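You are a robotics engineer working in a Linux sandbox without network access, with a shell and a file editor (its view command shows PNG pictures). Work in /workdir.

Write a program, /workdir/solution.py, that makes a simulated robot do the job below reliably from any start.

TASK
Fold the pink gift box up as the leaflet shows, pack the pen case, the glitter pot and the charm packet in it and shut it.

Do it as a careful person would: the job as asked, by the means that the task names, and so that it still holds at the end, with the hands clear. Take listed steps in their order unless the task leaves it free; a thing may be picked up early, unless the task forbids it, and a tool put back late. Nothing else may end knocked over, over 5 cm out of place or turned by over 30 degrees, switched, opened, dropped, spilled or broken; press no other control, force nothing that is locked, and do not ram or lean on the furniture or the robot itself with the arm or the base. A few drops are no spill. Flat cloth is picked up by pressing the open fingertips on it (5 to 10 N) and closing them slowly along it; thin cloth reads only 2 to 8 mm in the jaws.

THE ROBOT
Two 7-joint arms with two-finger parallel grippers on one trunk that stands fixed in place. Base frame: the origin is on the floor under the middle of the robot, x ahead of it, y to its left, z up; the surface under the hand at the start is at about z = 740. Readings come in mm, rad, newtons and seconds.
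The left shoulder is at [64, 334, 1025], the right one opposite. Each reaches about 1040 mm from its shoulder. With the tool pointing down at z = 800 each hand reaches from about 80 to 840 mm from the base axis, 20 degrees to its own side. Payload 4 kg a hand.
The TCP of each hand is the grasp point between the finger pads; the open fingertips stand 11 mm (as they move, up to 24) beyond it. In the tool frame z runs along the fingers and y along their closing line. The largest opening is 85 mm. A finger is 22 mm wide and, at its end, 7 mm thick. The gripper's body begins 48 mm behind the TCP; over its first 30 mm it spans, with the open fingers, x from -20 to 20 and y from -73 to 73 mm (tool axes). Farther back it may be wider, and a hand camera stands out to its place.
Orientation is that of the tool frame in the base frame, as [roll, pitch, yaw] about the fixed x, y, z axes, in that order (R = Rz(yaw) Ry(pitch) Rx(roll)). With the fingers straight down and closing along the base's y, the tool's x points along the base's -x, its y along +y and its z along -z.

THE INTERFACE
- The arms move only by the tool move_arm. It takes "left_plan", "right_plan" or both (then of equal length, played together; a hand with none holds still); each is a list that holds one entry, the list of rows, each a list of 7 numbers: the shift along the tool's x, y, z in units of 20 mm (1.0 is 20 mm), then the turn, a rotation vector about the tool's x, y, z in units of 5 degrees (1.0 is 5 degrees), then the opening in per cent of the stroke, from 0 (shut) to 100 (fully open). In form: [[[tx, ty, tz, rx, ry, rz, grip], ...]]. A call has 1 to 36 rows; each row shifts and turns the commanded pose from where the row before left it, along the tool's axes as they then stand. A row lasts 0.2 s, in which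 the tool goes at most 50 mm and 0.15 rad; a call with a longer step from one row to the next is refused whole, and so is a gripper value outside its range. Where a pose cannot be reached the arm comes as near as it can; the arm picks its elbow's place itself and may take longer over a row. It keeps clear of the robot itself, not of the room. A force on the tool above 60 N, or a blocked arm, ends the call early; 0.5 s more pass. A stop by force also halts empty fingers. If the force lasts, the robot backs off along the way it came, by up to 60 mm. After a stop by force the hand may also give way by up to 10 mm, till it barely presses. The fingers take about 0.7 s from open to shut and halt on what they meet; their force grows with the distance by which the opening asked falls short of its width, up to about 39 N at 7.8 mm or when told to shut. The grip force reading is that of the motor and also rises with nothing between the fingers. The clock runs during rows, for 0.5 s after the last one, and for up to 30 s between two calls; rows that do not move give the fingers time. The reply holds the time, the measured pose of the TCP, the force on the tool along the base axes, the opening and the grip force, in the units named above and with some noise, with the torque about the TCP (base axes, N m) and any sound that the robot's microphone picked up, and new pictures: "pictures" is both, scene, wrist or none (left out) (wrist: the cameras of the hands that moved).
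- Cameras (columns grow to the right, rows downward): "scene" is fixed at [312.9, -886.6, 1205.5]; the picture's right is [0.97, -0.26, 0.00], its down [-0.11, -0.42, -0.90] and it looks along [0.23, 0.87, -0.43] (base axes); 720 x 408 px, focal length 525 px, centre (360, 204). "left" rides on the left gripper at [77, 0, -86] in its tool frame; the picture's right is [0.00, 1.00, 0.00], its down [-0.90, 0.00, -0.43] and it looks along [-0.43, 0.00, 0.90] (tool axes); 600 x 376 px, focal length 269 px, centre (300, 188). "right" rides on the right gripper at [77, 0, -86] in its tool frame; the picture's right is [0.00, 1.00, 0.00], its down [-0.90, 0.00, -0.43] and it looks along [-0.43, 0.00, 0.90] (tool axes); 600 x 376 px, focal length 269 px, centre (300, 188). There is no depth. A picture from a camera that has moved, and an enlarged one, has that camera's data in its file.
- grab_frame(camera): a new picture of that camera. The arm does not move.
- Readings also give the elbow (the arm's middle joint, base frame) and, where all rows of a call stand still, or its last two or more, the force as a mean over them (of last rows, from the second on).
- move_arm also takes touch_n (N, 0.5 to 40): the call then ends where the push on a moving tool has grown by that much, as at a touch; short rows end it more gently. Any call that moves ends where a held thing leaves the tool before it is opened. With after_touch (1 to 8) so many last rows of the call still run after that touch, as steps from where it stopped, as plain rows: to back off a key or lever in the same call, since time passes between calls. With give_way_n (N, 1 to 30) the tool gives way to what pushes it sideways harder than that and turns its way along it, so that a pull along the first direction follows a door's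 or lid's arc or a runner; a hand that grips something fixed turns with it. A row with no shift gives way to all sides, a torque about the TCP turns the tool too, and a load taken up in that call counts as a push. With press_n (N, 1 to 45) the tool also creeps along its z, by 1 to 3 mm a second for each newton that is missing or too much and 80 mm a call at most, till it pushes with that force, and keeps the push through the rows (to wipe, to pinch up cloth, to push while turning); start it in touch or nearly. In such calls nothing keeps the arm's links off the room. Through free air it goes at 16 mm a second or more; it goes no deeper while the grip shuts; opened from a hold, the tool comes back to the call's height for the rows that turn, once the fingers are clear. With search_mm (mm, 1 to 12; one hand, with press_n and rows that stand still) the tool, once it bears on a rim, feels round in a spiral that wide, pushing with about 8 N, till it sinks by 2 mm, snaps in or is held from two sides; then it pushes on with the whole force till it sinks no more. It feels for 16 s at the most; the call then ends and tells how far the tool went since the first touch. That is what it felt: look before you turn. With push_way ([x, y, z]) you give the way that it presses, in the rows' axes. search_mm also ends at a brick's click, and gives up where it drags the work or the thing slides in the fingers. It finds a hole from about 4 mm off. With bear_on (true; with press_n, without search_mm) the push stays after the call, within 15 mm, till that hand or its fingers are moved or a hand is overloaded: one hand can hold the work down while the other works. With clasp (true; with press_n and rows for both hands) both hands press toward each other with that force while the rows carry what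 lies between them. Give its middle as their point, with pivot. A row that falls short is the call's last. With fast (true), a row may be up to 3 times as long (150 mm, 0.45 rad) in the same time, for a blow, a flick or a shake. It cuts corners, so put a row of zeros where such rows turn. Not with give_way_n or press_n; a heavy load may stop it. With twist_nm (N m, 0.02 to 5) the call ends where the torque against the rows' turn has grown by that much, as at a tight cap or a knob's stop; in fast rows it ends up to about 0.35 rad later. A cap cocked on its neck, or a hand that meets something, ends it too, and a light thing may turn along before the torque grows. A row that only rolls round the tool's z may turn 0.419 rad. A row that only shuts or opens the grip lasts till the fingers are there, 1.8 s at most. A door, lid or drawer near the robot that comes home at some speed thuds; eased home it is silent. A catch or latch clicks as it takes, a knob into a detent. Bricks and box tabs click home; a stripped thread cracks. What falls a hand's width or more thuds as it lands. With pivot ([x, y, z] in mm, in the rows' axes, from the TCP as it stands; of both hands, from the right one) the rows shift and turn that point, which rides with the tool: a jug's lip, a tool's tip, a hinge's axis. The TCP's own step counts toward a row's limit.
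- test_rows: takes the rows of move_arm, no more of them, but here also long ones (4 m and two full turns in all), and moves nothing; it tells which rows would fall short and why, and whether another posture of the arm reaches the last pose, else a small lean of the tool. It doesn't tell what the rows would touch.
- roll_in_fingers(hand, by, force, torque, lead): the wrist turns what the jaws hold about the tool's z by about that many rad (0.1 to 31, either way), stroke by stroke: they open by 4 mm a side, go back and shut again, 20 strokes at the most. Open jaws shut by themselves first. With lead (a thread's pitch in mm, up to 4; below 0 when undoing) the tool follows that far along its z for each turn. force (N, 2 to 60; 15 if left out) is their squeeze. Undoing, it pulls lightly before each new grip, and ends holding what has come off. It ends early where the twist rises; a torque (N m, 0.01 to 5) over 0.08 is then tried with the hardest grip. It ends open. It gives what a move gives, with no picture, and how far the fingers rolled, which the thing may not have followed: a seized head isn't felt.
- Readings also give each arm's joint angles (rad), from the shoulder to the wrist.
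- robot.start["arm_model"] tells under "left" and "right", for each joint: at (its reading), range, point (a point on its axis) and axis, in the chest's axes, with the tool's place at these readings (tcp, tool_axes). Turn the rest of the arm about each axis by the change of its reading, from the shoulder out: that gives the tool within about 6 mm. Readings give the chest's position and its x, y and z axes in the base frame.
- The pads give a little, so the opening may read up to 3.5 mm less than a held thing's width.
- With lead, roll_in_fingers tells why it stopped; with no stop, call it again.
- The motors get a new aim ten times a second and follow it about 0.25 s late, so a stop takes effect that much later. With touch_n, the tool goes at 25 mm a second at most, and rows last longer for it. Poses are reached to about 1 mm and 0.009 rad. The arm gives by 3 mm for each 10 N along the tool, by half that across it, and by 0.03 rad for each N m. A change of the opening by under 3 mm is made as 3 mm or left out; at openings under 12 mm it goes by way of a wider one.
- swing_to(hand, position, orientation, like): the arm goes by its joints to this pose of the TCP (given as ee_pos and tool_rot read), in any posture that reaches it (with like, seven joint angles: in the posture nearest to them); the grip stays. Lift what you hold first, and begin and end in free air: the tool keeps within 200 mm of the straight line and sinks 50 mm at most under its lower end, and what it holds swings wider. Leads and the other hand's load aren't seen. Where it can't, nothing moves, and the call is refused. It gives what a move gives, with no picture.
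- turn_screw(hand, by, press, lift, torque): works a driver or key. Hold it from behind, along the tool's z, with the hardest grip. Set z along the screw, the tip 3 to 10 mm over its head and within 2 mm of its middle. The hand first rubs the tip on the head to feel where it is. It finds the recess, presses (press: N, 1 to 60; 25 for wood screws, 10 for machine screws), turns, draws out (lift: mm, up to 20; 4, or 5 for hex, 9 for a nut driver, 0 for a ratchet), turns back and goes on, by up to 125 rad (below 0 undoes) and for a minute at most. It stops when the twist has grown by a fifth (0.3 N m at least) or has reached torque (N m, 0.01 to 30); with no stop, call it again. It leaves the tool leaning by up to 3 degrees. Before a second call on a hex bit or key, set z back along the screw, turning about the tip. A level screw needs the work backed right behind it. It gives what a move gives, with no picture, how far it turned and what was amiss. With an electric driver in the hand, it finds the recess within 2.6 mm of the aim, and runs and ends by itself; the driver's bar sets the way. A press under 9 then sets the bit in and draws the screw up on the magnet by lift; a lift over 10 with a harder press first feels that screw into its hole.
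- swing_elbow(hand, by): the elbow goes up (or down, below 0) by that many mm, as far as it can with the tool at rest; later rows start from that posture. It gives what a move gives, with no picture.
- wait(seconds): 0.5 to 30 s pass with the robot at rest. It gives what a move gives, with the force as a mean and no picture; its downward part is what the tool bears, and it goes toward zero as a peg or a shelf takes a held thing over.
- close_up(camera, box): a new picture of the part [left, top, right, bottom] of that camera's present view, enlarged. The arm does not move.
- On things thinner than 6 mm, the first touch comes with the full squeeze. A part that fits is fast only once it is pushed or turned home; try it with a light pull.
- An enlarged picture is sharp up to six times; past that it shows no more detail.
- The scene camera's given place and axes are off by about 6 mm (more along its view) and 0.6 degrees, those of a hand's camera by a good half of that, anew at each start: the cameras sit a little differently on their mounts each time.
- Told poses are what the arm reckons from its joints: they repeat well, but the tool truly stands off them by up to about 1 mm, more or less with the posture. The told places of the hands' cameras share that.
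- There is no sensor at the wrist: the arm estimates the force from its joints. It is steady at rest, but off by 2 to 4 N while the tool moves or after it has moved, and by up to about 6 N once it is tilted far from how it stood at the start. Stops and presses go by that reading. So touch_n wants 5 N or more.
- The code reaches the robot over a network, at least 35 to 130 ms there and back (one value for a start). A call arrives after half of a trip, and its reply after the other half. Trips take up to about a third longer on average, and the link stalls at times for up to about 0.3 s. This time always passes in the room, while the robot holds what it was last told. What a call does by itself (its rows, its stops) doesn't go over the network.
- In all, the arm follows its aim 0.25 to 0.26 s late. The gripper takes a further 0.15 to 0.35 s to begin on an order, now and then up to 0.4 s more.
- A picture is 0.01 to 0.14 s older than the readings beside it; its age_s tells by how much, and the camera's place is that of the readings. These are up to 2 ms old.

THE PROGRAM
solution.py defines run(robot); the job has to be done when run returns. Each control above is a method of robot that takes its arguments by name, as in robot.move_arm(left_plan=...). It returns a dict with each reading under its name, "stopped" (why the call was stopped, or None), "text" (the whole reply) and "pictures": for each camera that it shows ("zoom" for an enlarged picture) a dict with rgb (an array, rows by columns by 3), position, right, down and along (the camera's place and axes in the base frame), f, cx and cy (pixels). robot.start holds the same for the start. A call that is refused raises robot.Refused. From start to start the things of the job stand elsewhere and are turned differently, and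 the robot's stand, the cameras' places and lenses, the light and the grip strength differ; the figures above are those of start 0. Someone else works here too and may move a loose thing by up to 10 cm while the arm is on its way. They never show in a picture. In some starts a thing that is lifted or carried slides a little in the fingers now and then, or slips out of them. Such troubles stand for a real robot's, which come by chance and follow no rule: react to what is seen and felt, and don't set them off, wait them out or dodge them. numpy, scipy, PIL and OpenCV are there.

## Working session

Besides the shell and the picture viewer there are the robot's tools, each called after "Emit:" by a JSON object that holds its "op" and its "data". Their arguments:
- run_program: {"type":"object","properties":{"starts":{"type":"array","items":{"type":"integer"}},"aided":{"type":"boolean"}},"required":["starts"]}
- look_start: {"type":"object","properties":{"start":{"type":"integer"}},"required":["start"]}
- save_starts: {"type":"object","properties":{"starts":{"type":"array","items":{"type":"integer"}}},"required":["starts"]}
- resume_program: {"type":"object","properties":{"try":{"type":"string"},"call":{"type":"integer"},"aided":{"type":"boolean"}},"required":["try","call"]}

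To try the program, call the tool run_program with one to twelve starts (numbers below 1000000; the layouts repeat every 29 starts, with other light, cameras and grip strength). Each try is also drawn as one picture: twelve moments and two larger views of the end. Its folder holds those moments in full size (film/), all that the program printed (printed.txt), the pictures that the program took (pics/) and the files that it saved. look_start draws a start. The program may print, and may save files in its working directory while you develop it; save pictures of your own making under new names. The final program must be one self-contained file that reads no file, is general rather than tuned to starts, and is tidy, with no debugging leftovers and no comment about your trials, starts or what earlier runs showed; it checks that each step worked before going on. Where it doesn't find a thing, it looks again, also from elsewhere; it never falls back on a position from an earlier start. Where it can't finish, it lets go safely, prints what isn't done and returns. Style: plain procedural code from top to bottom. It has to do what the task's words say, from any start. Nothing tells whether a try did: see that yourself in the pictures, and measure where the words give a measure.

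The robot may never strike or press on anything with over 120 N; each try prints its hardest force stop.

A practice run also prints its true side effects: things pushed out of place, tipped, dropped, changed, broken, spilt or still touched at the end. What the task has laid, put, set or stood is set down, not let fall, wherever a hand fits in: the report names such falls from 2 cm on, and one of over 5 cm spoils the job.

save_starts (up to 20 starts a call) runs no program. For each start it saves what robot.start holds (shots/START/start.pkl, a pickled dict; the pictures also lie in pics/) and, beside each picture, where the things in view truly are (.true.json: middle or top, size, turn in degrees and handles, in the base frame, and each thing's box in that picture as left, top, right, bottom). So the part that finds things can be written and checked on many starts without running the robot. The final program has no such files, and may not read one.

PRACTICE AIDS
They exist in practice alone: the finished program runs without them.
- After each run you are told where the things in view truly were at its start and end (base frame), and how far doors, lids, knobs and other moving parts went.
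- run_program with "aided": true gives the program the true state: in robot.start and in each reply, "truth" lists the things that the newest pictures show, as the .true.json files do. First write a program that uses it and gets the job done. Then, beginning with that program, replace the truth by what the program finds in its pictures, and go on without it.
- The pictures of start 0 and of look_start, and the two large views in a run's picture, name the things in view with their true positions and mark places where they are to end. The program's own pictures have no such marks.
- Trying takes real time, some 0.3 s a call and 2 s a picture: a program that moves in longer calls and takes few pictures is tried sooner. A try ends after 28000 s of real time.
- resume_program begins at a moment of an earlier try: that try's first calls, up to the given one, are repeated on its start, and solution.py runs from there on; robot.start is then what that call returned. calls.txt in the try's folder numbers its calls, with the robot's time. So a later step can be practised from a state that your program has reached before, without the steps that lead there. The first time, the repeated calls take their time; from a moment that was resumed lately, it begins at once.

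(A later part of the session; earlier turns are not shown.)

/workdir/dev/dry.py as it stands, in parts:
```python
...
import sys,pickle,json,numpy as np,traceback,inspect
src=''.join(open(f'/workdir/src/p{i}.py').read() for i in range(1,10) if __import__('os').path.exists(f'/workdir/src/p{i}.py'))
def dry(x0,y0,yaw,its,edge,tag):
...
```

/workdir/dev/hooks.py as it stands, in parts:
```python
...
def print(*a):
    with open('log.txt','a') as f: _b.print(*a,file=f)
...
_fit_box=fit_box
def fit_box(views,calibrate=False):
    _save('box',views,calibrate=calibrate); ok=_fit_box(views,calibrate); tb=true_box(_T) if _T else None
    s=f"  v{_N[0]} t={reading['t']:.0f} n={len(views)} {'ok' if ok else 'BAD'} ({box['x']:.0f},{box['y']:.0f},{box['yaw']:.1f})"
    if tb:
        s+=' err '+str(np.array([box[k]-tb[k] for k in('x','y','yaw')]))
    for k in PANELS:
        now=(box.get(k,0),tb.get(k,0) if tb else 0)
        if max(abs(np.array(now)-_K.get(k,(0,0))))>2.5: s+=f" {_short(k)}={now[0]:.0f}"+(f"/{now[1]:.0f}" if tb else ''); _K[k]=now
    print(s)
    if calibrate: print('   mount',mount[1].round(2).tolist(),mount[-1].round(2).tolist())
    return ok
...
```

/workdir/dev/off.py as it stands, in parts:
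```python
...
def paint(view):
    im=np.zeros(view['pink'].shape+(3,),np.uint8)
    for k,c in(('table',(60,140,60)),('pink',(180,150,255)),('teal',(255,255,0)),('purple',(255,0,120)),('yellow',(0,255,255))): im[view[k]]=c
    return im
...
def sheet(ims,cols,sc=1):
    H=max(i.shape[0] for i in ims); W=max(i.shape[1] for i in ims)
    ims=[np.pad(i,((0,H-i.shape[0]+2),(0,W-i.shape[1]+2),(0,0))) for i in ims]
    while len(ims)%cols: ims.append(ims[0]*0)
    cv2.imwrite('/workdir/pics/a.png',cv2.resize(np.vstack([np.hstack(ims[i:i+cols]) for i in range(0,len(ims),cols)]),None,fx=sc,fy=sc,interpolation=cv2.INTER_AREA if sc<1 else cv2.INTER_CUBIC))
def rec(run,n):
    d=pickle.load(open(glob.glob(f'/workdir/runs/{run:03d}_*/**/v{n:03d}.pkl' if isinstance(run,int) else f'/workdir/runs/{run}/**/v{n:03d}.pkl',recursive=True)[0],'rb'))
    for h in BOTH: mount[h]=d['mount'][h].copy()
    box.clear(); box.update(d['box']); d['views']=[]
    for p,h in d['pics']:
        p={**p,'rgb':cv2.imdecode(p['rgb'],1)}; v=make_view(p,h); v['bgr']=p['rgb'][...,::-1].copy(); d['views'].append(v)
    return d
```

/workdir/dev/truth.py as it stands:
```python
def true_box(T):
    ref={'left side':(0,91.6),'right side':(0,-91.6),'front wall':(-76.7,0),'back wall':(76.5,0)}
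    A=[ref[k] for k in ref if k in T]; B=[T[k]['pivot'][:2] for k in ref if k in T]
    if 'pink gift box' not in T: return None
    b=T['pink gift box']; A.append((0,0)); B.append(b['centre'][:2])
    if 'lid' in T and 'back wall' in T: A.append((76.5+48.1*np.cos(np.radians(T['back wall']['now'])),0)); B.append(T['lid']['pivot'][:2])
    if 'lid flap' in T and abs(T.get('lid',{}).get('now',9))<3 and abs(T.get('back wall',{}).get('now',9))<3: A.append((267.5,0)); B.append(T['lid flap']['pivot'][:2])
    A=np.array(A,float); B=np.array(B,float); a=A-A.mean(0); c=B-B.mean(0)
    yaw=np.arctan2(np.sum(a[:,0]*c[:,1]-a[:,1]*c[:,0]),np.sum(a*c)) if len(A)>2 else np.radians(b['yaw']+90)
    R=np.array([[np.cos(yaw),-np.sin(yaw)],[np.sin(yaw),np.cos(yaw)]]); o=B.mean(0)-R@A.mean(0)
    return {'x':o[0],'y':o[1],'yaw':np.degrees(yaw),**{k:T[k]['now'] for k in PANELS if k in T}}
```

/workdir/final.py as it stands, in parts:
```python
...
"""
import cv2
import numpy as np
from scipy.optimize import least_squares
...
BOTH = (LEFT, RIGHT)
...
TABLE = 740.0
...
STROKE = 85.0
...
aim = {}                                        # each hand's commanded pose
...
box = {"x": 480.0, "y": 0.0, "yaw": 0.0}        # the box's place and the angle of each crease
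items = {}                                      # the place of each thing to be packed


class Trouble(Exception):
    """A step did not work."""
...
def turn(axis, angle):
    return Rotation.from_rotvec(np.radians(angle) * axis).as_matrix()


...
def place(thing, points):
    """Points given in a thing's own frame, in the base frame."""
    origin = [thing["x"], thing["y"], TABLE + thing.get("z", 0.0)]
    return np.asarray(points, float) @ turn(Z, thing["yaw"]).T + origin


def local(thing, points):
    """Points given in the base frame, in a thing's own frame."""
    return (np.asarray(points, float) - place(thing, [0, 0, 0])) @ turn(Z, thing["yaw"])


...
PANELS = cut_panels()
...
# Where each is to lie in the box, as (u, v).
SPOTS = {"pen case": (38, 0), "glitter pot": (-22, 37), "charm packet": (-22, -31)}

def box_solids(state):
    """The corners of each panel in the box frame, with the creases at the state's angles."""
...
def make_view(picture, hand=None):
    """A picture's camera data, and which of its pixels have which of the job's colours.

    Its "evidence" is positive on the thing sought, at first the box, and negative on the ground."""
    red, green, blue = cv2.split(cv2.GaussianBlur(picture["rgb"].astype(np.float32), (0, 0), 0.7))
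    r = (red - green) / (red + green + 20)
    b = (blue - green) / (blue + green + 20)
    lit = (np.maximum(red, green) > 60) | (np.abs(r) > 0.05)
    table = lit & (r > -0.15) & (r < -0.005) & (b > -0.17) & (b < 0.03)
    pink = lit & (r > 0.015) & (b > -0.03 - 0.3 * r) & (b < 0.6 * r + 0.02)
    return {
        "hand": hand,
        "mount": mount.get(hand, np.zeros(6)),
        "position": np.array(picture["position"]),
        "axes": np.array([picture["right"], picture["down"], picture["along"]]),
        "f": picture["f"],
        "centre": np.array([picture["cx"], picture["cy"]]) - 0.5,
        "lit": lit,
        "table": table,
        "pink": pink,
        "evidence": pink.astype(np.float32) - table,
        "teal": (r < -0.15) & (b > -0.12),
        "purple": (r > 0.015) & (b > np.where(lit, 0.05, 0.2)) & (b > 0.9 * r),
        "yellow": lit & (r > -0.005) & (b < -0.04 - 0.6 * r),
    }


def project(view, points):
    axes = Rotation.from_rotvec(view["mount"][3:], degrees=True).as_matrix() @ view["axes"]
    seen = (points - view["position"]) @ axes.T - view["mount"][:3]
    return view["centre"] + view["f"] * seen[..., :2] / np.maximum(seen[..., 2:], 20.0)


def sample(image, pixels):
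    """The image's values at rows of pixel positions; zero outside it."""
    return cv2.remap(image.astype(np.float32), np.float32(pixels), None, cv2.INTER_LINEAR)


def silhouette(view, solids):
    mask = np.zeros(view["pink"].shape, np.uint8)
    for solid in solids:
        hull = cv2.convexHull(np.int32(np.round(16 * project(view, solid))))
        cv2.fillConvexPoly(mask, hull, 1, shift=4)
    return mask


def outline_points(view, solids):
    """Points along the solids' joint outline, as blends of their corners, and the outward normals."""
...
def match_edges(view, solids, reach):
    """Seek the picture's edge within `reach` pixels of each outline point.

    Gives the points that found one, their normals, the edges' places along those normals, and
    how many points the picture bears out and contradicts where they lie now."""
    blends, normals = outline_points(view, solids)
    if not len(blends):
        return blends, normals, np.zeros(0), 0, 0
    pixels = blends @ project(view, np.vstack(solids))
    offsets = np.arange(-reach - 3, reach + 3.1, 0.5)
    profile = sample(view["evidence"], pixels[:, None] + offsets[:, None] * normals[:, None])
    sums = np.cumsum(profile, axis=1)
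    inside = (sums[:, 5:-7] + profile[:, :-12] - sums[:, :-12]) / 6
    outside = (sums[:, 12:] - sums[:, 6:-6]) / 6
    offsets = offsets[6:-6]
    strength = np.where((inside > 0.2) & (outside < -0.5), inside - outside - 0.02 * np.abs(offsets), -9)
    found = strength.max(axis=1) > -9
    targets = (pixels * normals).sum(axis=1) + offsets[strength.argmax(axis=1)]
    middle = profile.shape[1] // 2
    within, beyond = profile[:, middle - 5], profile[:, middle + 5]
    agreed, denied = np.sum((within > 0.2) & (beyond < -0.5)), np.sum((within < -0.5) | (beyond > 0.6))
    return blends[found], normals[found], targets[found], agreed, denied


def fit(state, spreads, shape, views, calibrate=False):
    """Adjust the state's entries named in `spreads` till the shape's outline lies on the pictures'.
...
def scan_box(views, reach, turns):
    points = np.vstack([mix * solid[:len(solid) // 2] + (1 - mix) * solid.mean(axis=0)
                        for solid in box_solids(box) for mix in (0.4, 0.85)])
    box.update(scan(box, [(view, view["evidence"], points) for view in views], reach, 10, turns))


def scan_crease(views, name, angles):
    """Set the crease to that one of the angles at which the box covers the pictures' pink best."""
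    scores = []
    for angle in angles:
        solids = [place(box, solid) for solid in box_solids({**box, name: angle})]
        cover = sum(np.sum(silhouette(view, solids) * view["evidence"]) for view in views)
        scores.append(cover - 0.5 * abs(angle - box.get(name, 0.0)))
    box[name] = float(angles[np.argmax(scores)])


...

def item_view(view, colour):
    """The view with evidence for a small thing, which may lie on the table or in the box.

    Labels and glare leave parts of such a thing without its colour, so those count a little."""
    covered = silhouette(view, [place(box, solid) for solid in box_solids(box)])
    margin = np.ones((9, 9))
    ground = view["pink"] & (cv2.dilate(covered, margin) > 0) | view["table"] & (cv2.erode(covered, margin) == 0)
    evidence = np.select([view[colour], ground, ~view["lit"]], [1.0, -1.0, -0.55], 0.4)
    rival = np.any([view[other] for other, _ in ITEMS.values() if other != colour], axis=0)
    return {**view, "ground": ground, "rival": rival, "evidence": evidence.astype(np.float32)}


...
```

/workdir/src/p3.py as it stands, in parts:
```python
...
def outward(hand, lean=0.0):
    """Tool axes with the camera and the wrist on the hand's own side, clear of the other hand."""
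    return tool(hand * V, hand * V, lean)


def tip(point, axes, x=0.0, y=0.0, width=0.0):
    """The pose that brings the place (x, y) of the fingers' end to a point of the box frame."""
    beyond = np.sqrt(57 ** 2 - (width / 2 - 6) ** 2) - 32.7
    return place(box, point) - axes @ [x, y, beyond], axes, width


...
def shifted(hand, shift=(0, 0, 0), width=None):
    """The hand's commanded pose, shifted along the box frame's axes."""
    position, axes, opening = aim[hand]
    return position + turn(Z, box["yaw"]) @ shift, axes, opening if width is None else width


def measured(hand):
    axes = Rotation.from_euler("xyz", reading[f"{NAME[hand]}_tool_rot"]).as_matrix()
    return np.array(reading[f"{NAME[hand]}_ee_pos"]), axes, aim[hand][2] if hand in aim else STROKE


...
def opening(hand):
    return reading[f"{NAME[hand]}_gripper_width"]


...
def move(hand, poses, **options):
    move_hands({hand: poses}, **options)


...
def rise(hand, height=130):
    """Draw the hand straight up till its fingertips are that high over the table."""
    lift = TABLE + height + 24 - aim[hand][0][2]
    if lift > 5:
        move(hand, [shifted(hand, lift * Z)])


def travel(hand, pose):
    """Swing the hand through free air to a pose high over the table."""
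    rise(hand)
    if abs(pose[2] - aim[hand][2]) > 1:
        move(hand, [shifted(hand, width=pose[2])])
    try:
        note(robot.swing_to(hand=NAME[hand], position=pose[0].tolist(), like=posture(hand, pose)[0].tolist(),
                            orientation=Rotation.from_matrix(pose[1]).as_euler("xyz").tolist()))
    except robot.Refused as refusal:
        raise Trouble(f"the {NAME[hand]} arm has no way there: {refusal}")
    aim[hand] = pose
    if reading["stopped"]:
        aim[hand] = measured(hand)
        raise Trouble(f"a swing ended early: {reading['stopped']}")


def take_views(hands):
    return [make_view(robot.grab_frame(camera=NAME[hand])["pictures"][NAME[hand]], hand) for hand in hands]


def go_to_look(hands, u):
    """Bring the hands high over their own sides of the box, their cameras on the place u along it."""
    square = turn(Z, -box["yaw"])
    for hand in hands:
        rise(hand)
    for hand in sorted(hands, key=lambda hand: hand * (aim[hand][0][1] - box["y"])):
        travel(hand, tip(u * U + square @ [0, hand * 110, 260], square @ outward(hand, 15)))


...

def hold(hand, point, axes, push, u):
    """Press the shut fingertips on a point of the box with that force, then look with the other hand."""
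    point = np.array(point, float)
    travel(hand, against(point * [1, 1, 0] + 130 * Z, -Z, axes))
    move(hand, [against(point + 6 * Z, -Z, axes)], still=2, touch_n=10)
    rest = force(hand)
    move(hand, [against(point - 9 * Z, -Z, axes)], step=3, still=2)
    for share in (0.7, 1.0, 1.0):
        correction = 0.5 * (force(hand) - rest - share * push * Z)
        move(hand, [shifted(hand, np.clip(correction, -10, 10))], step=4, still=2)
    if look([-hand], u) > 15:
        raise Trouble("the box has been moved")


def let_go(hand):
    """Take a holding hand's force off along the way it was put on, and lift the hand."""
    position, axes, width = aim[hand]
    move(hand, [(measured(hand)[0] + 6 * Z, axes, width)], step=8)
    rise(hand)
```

View /workdir/runs/041_start1/film.png

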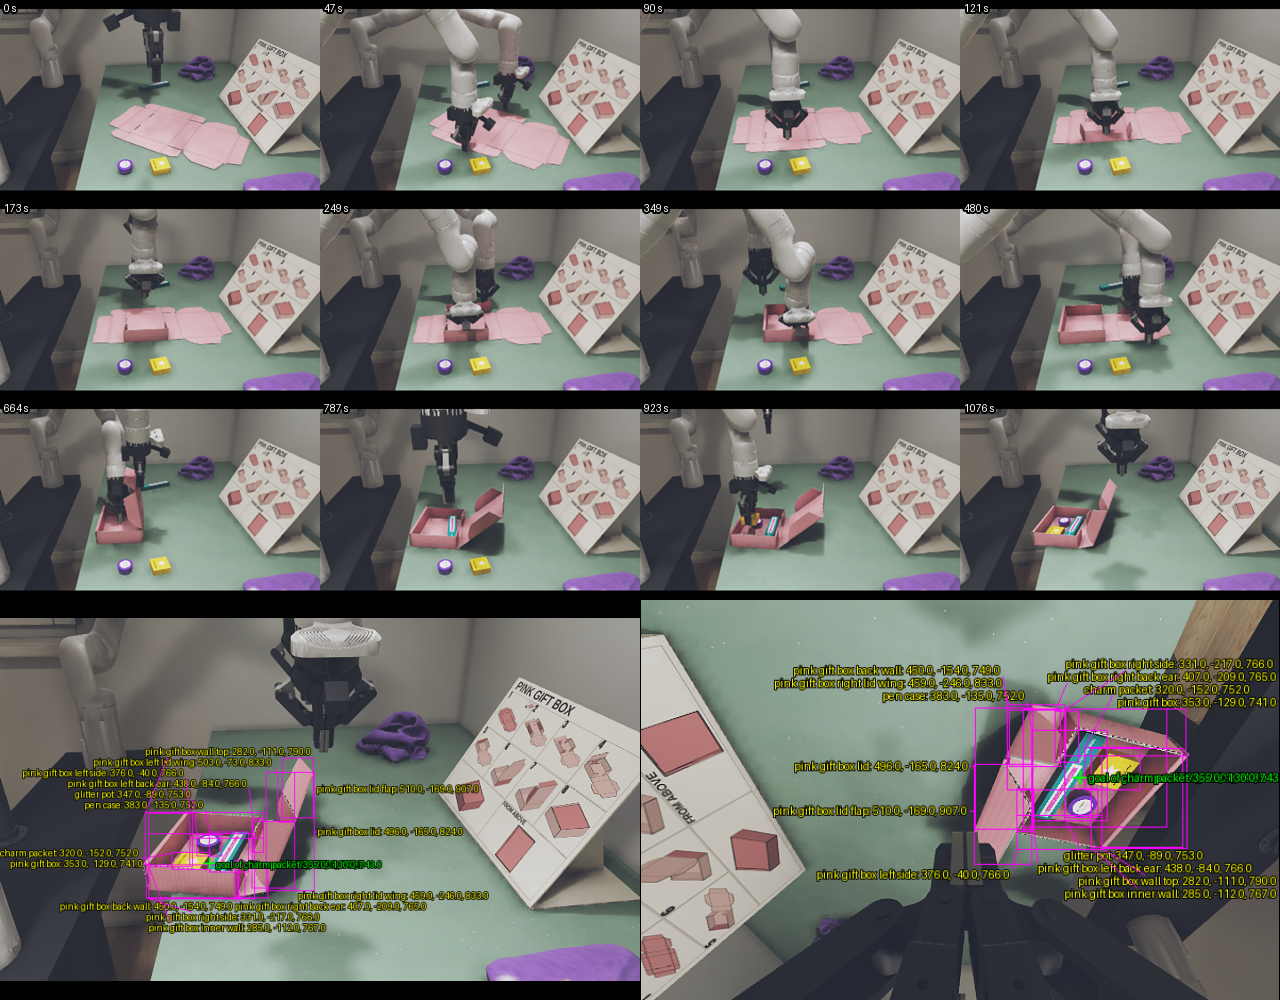

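```bash
cd /workdir && cat > dev/bad.py <<'E'
exec(open('/workdir/dev/off.py').read())
run=sys.argv[1]; ims=[]
for n in map(int,sys.argv[2:]):
    d=rec(run,n)
    spreads = {"x": 20.0, "y": 20.0, "yaw": 10.0, **{name: 3.0 for name in PANELS if box.get(name)}}
    state,views,counts=fit(box,spreads,box_solids,d['views'],d['calibrate']); print(n,counts.tolist())
    solids=[place(state,s) for s in box_solids(state)]
    for v in views:
        im=paint(v); b,nn=outline_points(v,solids); px=b@project(v,np.vstack(solids))
        w=sample(v['evidence'],(px-2.5*nn)[None])[0]; o=sample(v['evidence'],(px+2.5*nn)[None])[0]
        im2=v['bgr'].copy()
        for p,a,c in zip(px,w,o):
            col=(0,0,255) if a<-0.5 else (255,0,0) if c>0.6 else (255,255,255)
            cv2.circle(im,(int(p[0]),int(p[1])),1,col,-1)
        ims+=[im2,im]
sheet(ims,4,0.66)
E
python3 dev/bad.py 041_start9 1
```

```text
1 [[195, 52], [191, 26], [93, 39], [142, 33]]
```

View /workdir/pics/a.png

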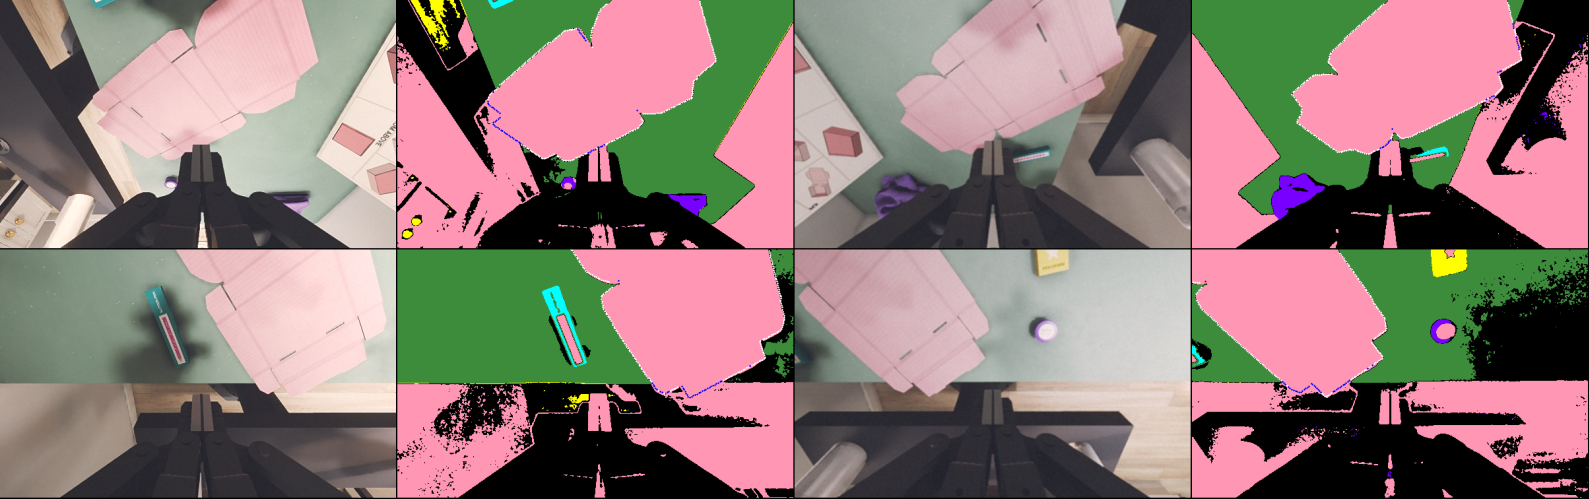

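```bash
cd /workdir && python3 dev/bad.py 041_start1 19 22 25 21 31 51
```

```text
19 [[265, 91]]
22 [[285, 88]]
25 [[286, 89]]
21 [[340, 0]]
31 [[365, 1]]
51 [[345, 38]]
```

View /workdir/pics/a.png

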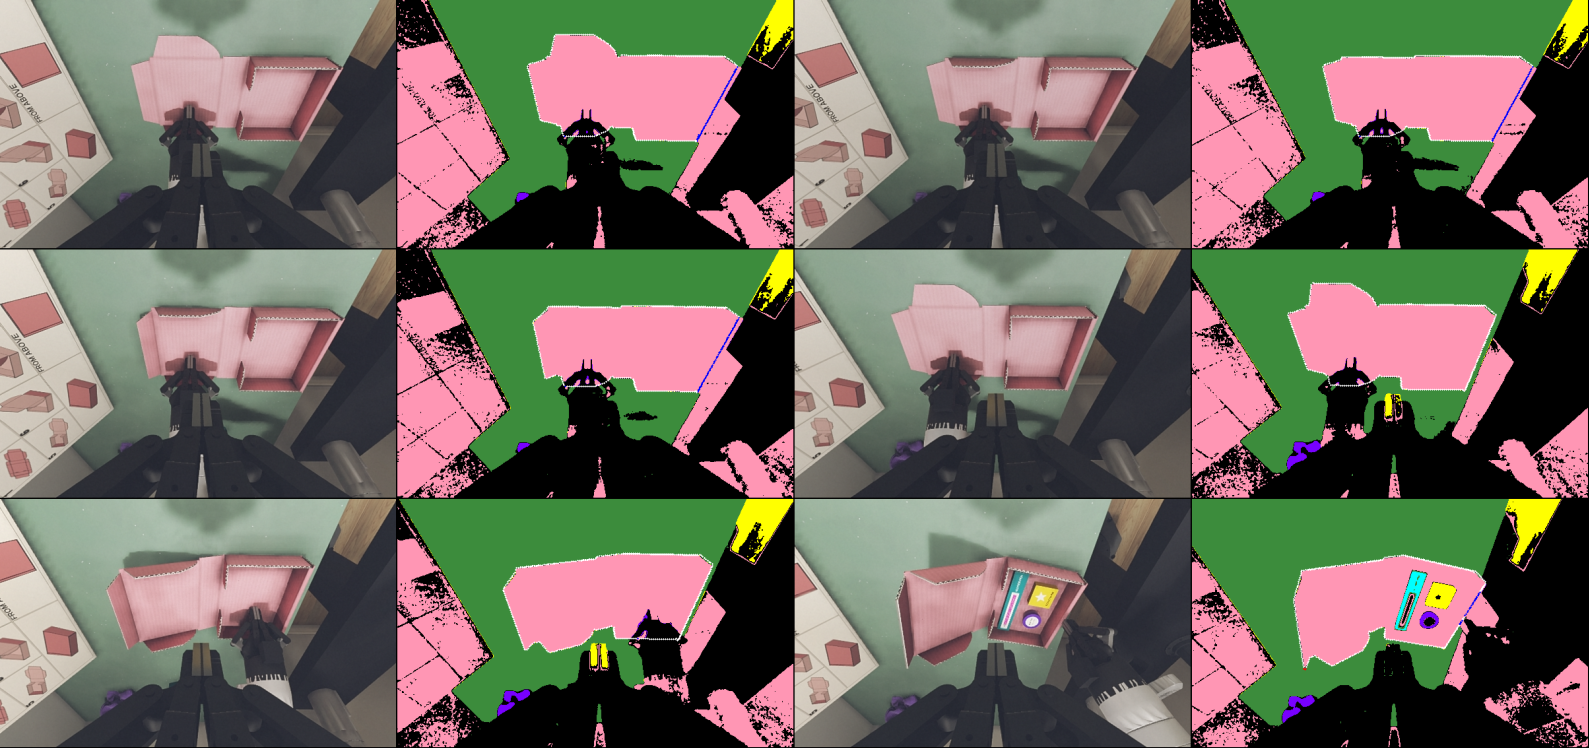

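```bash
cd /workdir && cp -r src src_041 && cat runs/040_start12/log.txt | cut -c1-170 | grep -E "LLW|RLW|push" ; grep -hE "start|hold|top|140|158|B off|taken|A |flap|167|down|rel|later" runs/039_start12/printed.txt | cut -c1-220 | head -30
```

```text
start: (373, -48, 741, -93, 0) {'lid flap': 55.9, 'wall top': 93.7, 'inner wall': 85.5, 'front wall': 89.4, 'left side': 90.5, 'left back ear': 92.6, 'right lid wing': 90.1, 'right side': 90.5, 'left lid wing': 88.2, 'ba
   hold [ 0.7 -0.6 20. ] [ 0.3 -3.9 10.6]
hold: (373, -48, 741, -93, 0) {'right back ear': 91.7} lF=[ 3 -1 19] e=11 rF=[-1 -1  0] e=0 
top: (373, -48, 742, -93, 0) {'lid': 5.4, 'back wall': 85.3} lF=[ 2  0 19] e=11 rF=[0 0 1] e=0 
140: (373, -48, 741, -93, 0) {'lid': 48.7, 'back wall': 90.6} lF=[ 2  0 19] e=11 rF=[ 1 -1  2] e=1 
B off: (371, -48, 741, -93, 0) {} lF=[ 0  0 -1] e=1 rF=[ 1 -1  2] e=1 
158: (370, -47, 741, -93, 0) {'lid': 65.5} lF=[ 0  0 -1] e=0 rF=[1 0 2] e=1 
taken: (376, -47, 741, -93, 0) {'lid': 67.7, 'lid flap': 61.4, 'right front ear': 89.6} lF=[-1  1  1] e=1 rF=[ 1 -1  1] e=1 
A off: (376, -47, 741, -93, 0) {} lF=[-1  1  1] e=1 rF=[ 1 -1  1] e=1 
A back: (372, -47, 741, -93, 0) {'lid flap': 68.7} lF=[-1  1  1] e=1 rF=[ 2 -1  2] e=1 
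flap 240: (372, -47, 741, -93, 0) {'lid flap': 82.7, 'back wall': 89.0} lF=[-4  1  2] e=1 rF=[ 3 -1  2] e=1 
flap 258: (371, -47, 741, -93, 0) {'lid flap': 96.9, 'back wall': 86.3, 'lid': 71.1} lF=[-3  1  1] e=1 rF=[ 4 -1  2] e=2 
flap 276: (371, -47, 741, -93, 0) {'lid flap': 111.8, 'back wall': 84.8, 'right back ear': 89.4, 'left back ear': 89.7, 'lid': 72.7} lF=[-3  0  0] e=1 rF=[ 4 -1  1] e=2 
167: (371, -47, 741, -93, 0) {'lid flap': 107.2, 'back wall': 86.0, 'lid': 80.1} lF=[-2  2  3] e=1 rF=[ 3 -1  1] e=1 
B off: (369, -47, 741, -93, 0) {'lid flap': 91.8} lF=[-1  0 -2] e=1 rF=[ 1 -1  1] e=0 
down 58: (369, -47, 741, -93, 0) {'back wall': 87.1, 'lid flap': 89.4, 'lid': 89.4} lF=[2 0 1] e=1 rF=[ 1 -1  1] e=0 
down 50: (369, -47, 741, -93, 0) {'lid flap': 86.8, 'lid': 92.8} lF=[3 1 0] e=1 rF=[ 1 -1  1] e=0 
down 44: (369, -47, 741, -93, 0) {'lid flap': 84.6, 'lid': 95.1} lF=[3 0 1] e=1 rF=[ 1 -1  1] e=0 
rel: (369, -47, 741, -93, 0) {} lF=[ 1  1 -2] e=1 rF=[ 1 -1  1] e=0 
rel: (369, -47, 741, -93, 0) {} lF=[ 1  0 -2] e=1 rF=[ 0 -1  0] e=0 
later: (369, -47, 741, -93, 0) {} lF=[ 1  1 -2] e=1 rF=[0 0 0] e=0 cat: runs/040_start12/log.txt: No such file or directory
```

```bash
cd /workdir && python3 - <<'E'
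import re
def sub(f,a,b,n=1):
    s=open(f).read(); assert s.count(a)>=1,(f,a); 
    if n==1: assert s.count(a)==1,(f,a,s.count(a))
    open(f,'w').write(s.replace(a,b))
p1,p2,p3,p4,p5=[f'src/p{i}.py' for i in range(1,6)]
sub(p1,'''import cv2
import numpy''','''import itertools

import cv2
import numpy''')
sub(p1,'''items = {}                                      # the place of each thing to be packed
''','''doubts = []                                     # the angles to try for creases worked on since the last look
items = {}                                      # the place of each thing to be packed
''')
sub(p1,'''    origin = [thing["x"], thing["y"], TABLE + thing.get("z", 0.0)]
    return np.asarray(points, float) @ turn(Z, thing["yaw"]).T + origin
''','''    return np.asarray(points, float) @ turn(Z, thing["yaw"]).T + [thing["x"], thing["y"], TABLE]
''')
sub(p1,'''"pen case": (38, 0), "glitter pot": (-22, 37), "charm packet": (-22, -31)''','''"pen case": (44, 0), "glitter pot": (-22, 38), "charm packet": (-22, -33)''')
sub(p2,'''        "lit": lit,
''','''        "lit": lit,
        "tint": np.dstack([r, b]),
''')
sub(p2,'''    agreed, denied = np.sum((within > 0.2) & (beyond < -0.5)), np.sum((within < -0.5) | (beyond > 0.6))
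''','''    tints = sample(view["tint"], [pixels - 2.5 * normals, pixels + 2.5 * normals])
    goes_on = (beyond > 0.6) & (np.abs(tints[0] - tints[1]).sum(axis=1) < 0.03)
    agreed, denied = np.sum((within > 0.2) & (beyond < -0.5)), np.sum((within < -0.5) | goes_on)
''')
s=open(p2).read()
a=s.index('def scan_crease('); b=s.index('def fit_box(')
s=s[:a]+'''def scan_creases(views, ranges):
    """Set the named creases to those of their angles at which the box covers the pictures' pink best."""
    def score(angles):
        solids = [place(box, solid) for solid in box_solids({**box, **dict(zip(ranges, angles))})]
        cover = sum(np.sum(view["evidence"][silhouette(view, solids) > 0]) for view in views)
        return cover - 0.5 * sum(abs(angle - box.get(name, 0.0)) for name, angle in zip(ranges, angles))

    box.update(zip(ranges, map(float, max(itertools.product(*ranges.values()), key=score))))


'''+s[b:]
a=s.index('def item_view(')
s=s[:a]+'''def locate_box(views):
    """Find the box where it was, or else near by, and the creases in doubt; tells whether that worked."""
    before = dict(box)
    for searches in (0, 2):
        for _ in range(max(searches, 1)):
            if searches:
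                scan_box(views, 120, range(-40, 41, 4))
            for ranges in doubts:
                scan_creases(views, ranges)
        if fit_box(views):
            doubts.clear()
            return True
        box.clear()
        box.update(before)
    return False


'''+s[a:]
open(p2,'w').write(s)

s=open(p3).read()
a=s.index('def go_to_look('); b=s.index('def hold(')
s=s[:a]+'''def go_to_look(hands, u, aside=110):
    """Bring the hands high over their own sides of the box, their cameras on the place u along it."""
    square = turn(Z, -box["yaw"])
    for hand in hands:
        rise(hand)
    for hand in sorted(hands, key=lambda hand: hand * (aim[hand][0][1] - box["y"])):
        travel(hand, tip(u * U + square @ [0, hand * aside, 260], square @ outward(hand, 7 + aside / 14)))


def look(hands, u, aside=110):
    """Find the box anew, from other places too if need be. Tells how far it lies from where it was."""
    before = dict(box)
    for further in (0, -70, 70):
        go_to_look(hands, u + further, aside)
        if locate_box(take_views(hands)):
            return np.linalg.norm(local(before, place(box, [100, 0, 0])) - [100, 0, 0])
    raise Trouble("the box is not to be made out")


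'''+s[b:]
a=s.index('def let_go(')
s=s[:a]+'''def ease_off(hand):
    """Take a holding hand's force off along the way it was put on."""
    move(hand, [(measured(hand)[0] + 6 * Z, *aim[hand][1:])], step=8)


def let_go(hand):
    """Open fingers that hold something, take the hand's force off and lift the hand."""
    if opening(hand) > aim[hand][2] + 1:
        move(hand, [shifted(hand, width=min(opening(hand) + 15, STROKE))], still=4)
    ease_off(hand)
    rise(hand)


def finish_holding(hand, u):
    """Take the working hand away, then the one that holds the box, and look at the result."""
    go_to_look([hand], u)
    let_go(-hand)
    look(BOTH, u)

'''
open(p3,'w').write(s)
sub(p3,'''    position, axes, width = aim[hand]
    return position''','''XX''',0) if False else None
sub(p3,'''    """Bring the hands high over their own sides''','''    """Bring the hands high over their own sides''')
sub(p3,'''def travel(hand, pose):
    """Swing the hand through free air to a pose high over the table."""
    rise(hand)
''','''def travel(hand, pose):
    """Swing the empty hand through free air to a pose high over the table."""
    if np.allclose(np.c_[pose[:2]], np.c_[aim[hand][:2]], atol=0.01) and pose[2] == aim[hand][2]:
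        return
    rise(hand)
''')
E
grep -n "finish_holding" -A6 src/p3.py | head -20
```

```text
190:def finish_holding(hand, u):
191-    """Take the working hand away, then the one that holds the box, and look at the result."""
192-    go_to_look([hand], u)
193-    let_go(-hand)
194-    look(BOTH, u)
195-
```

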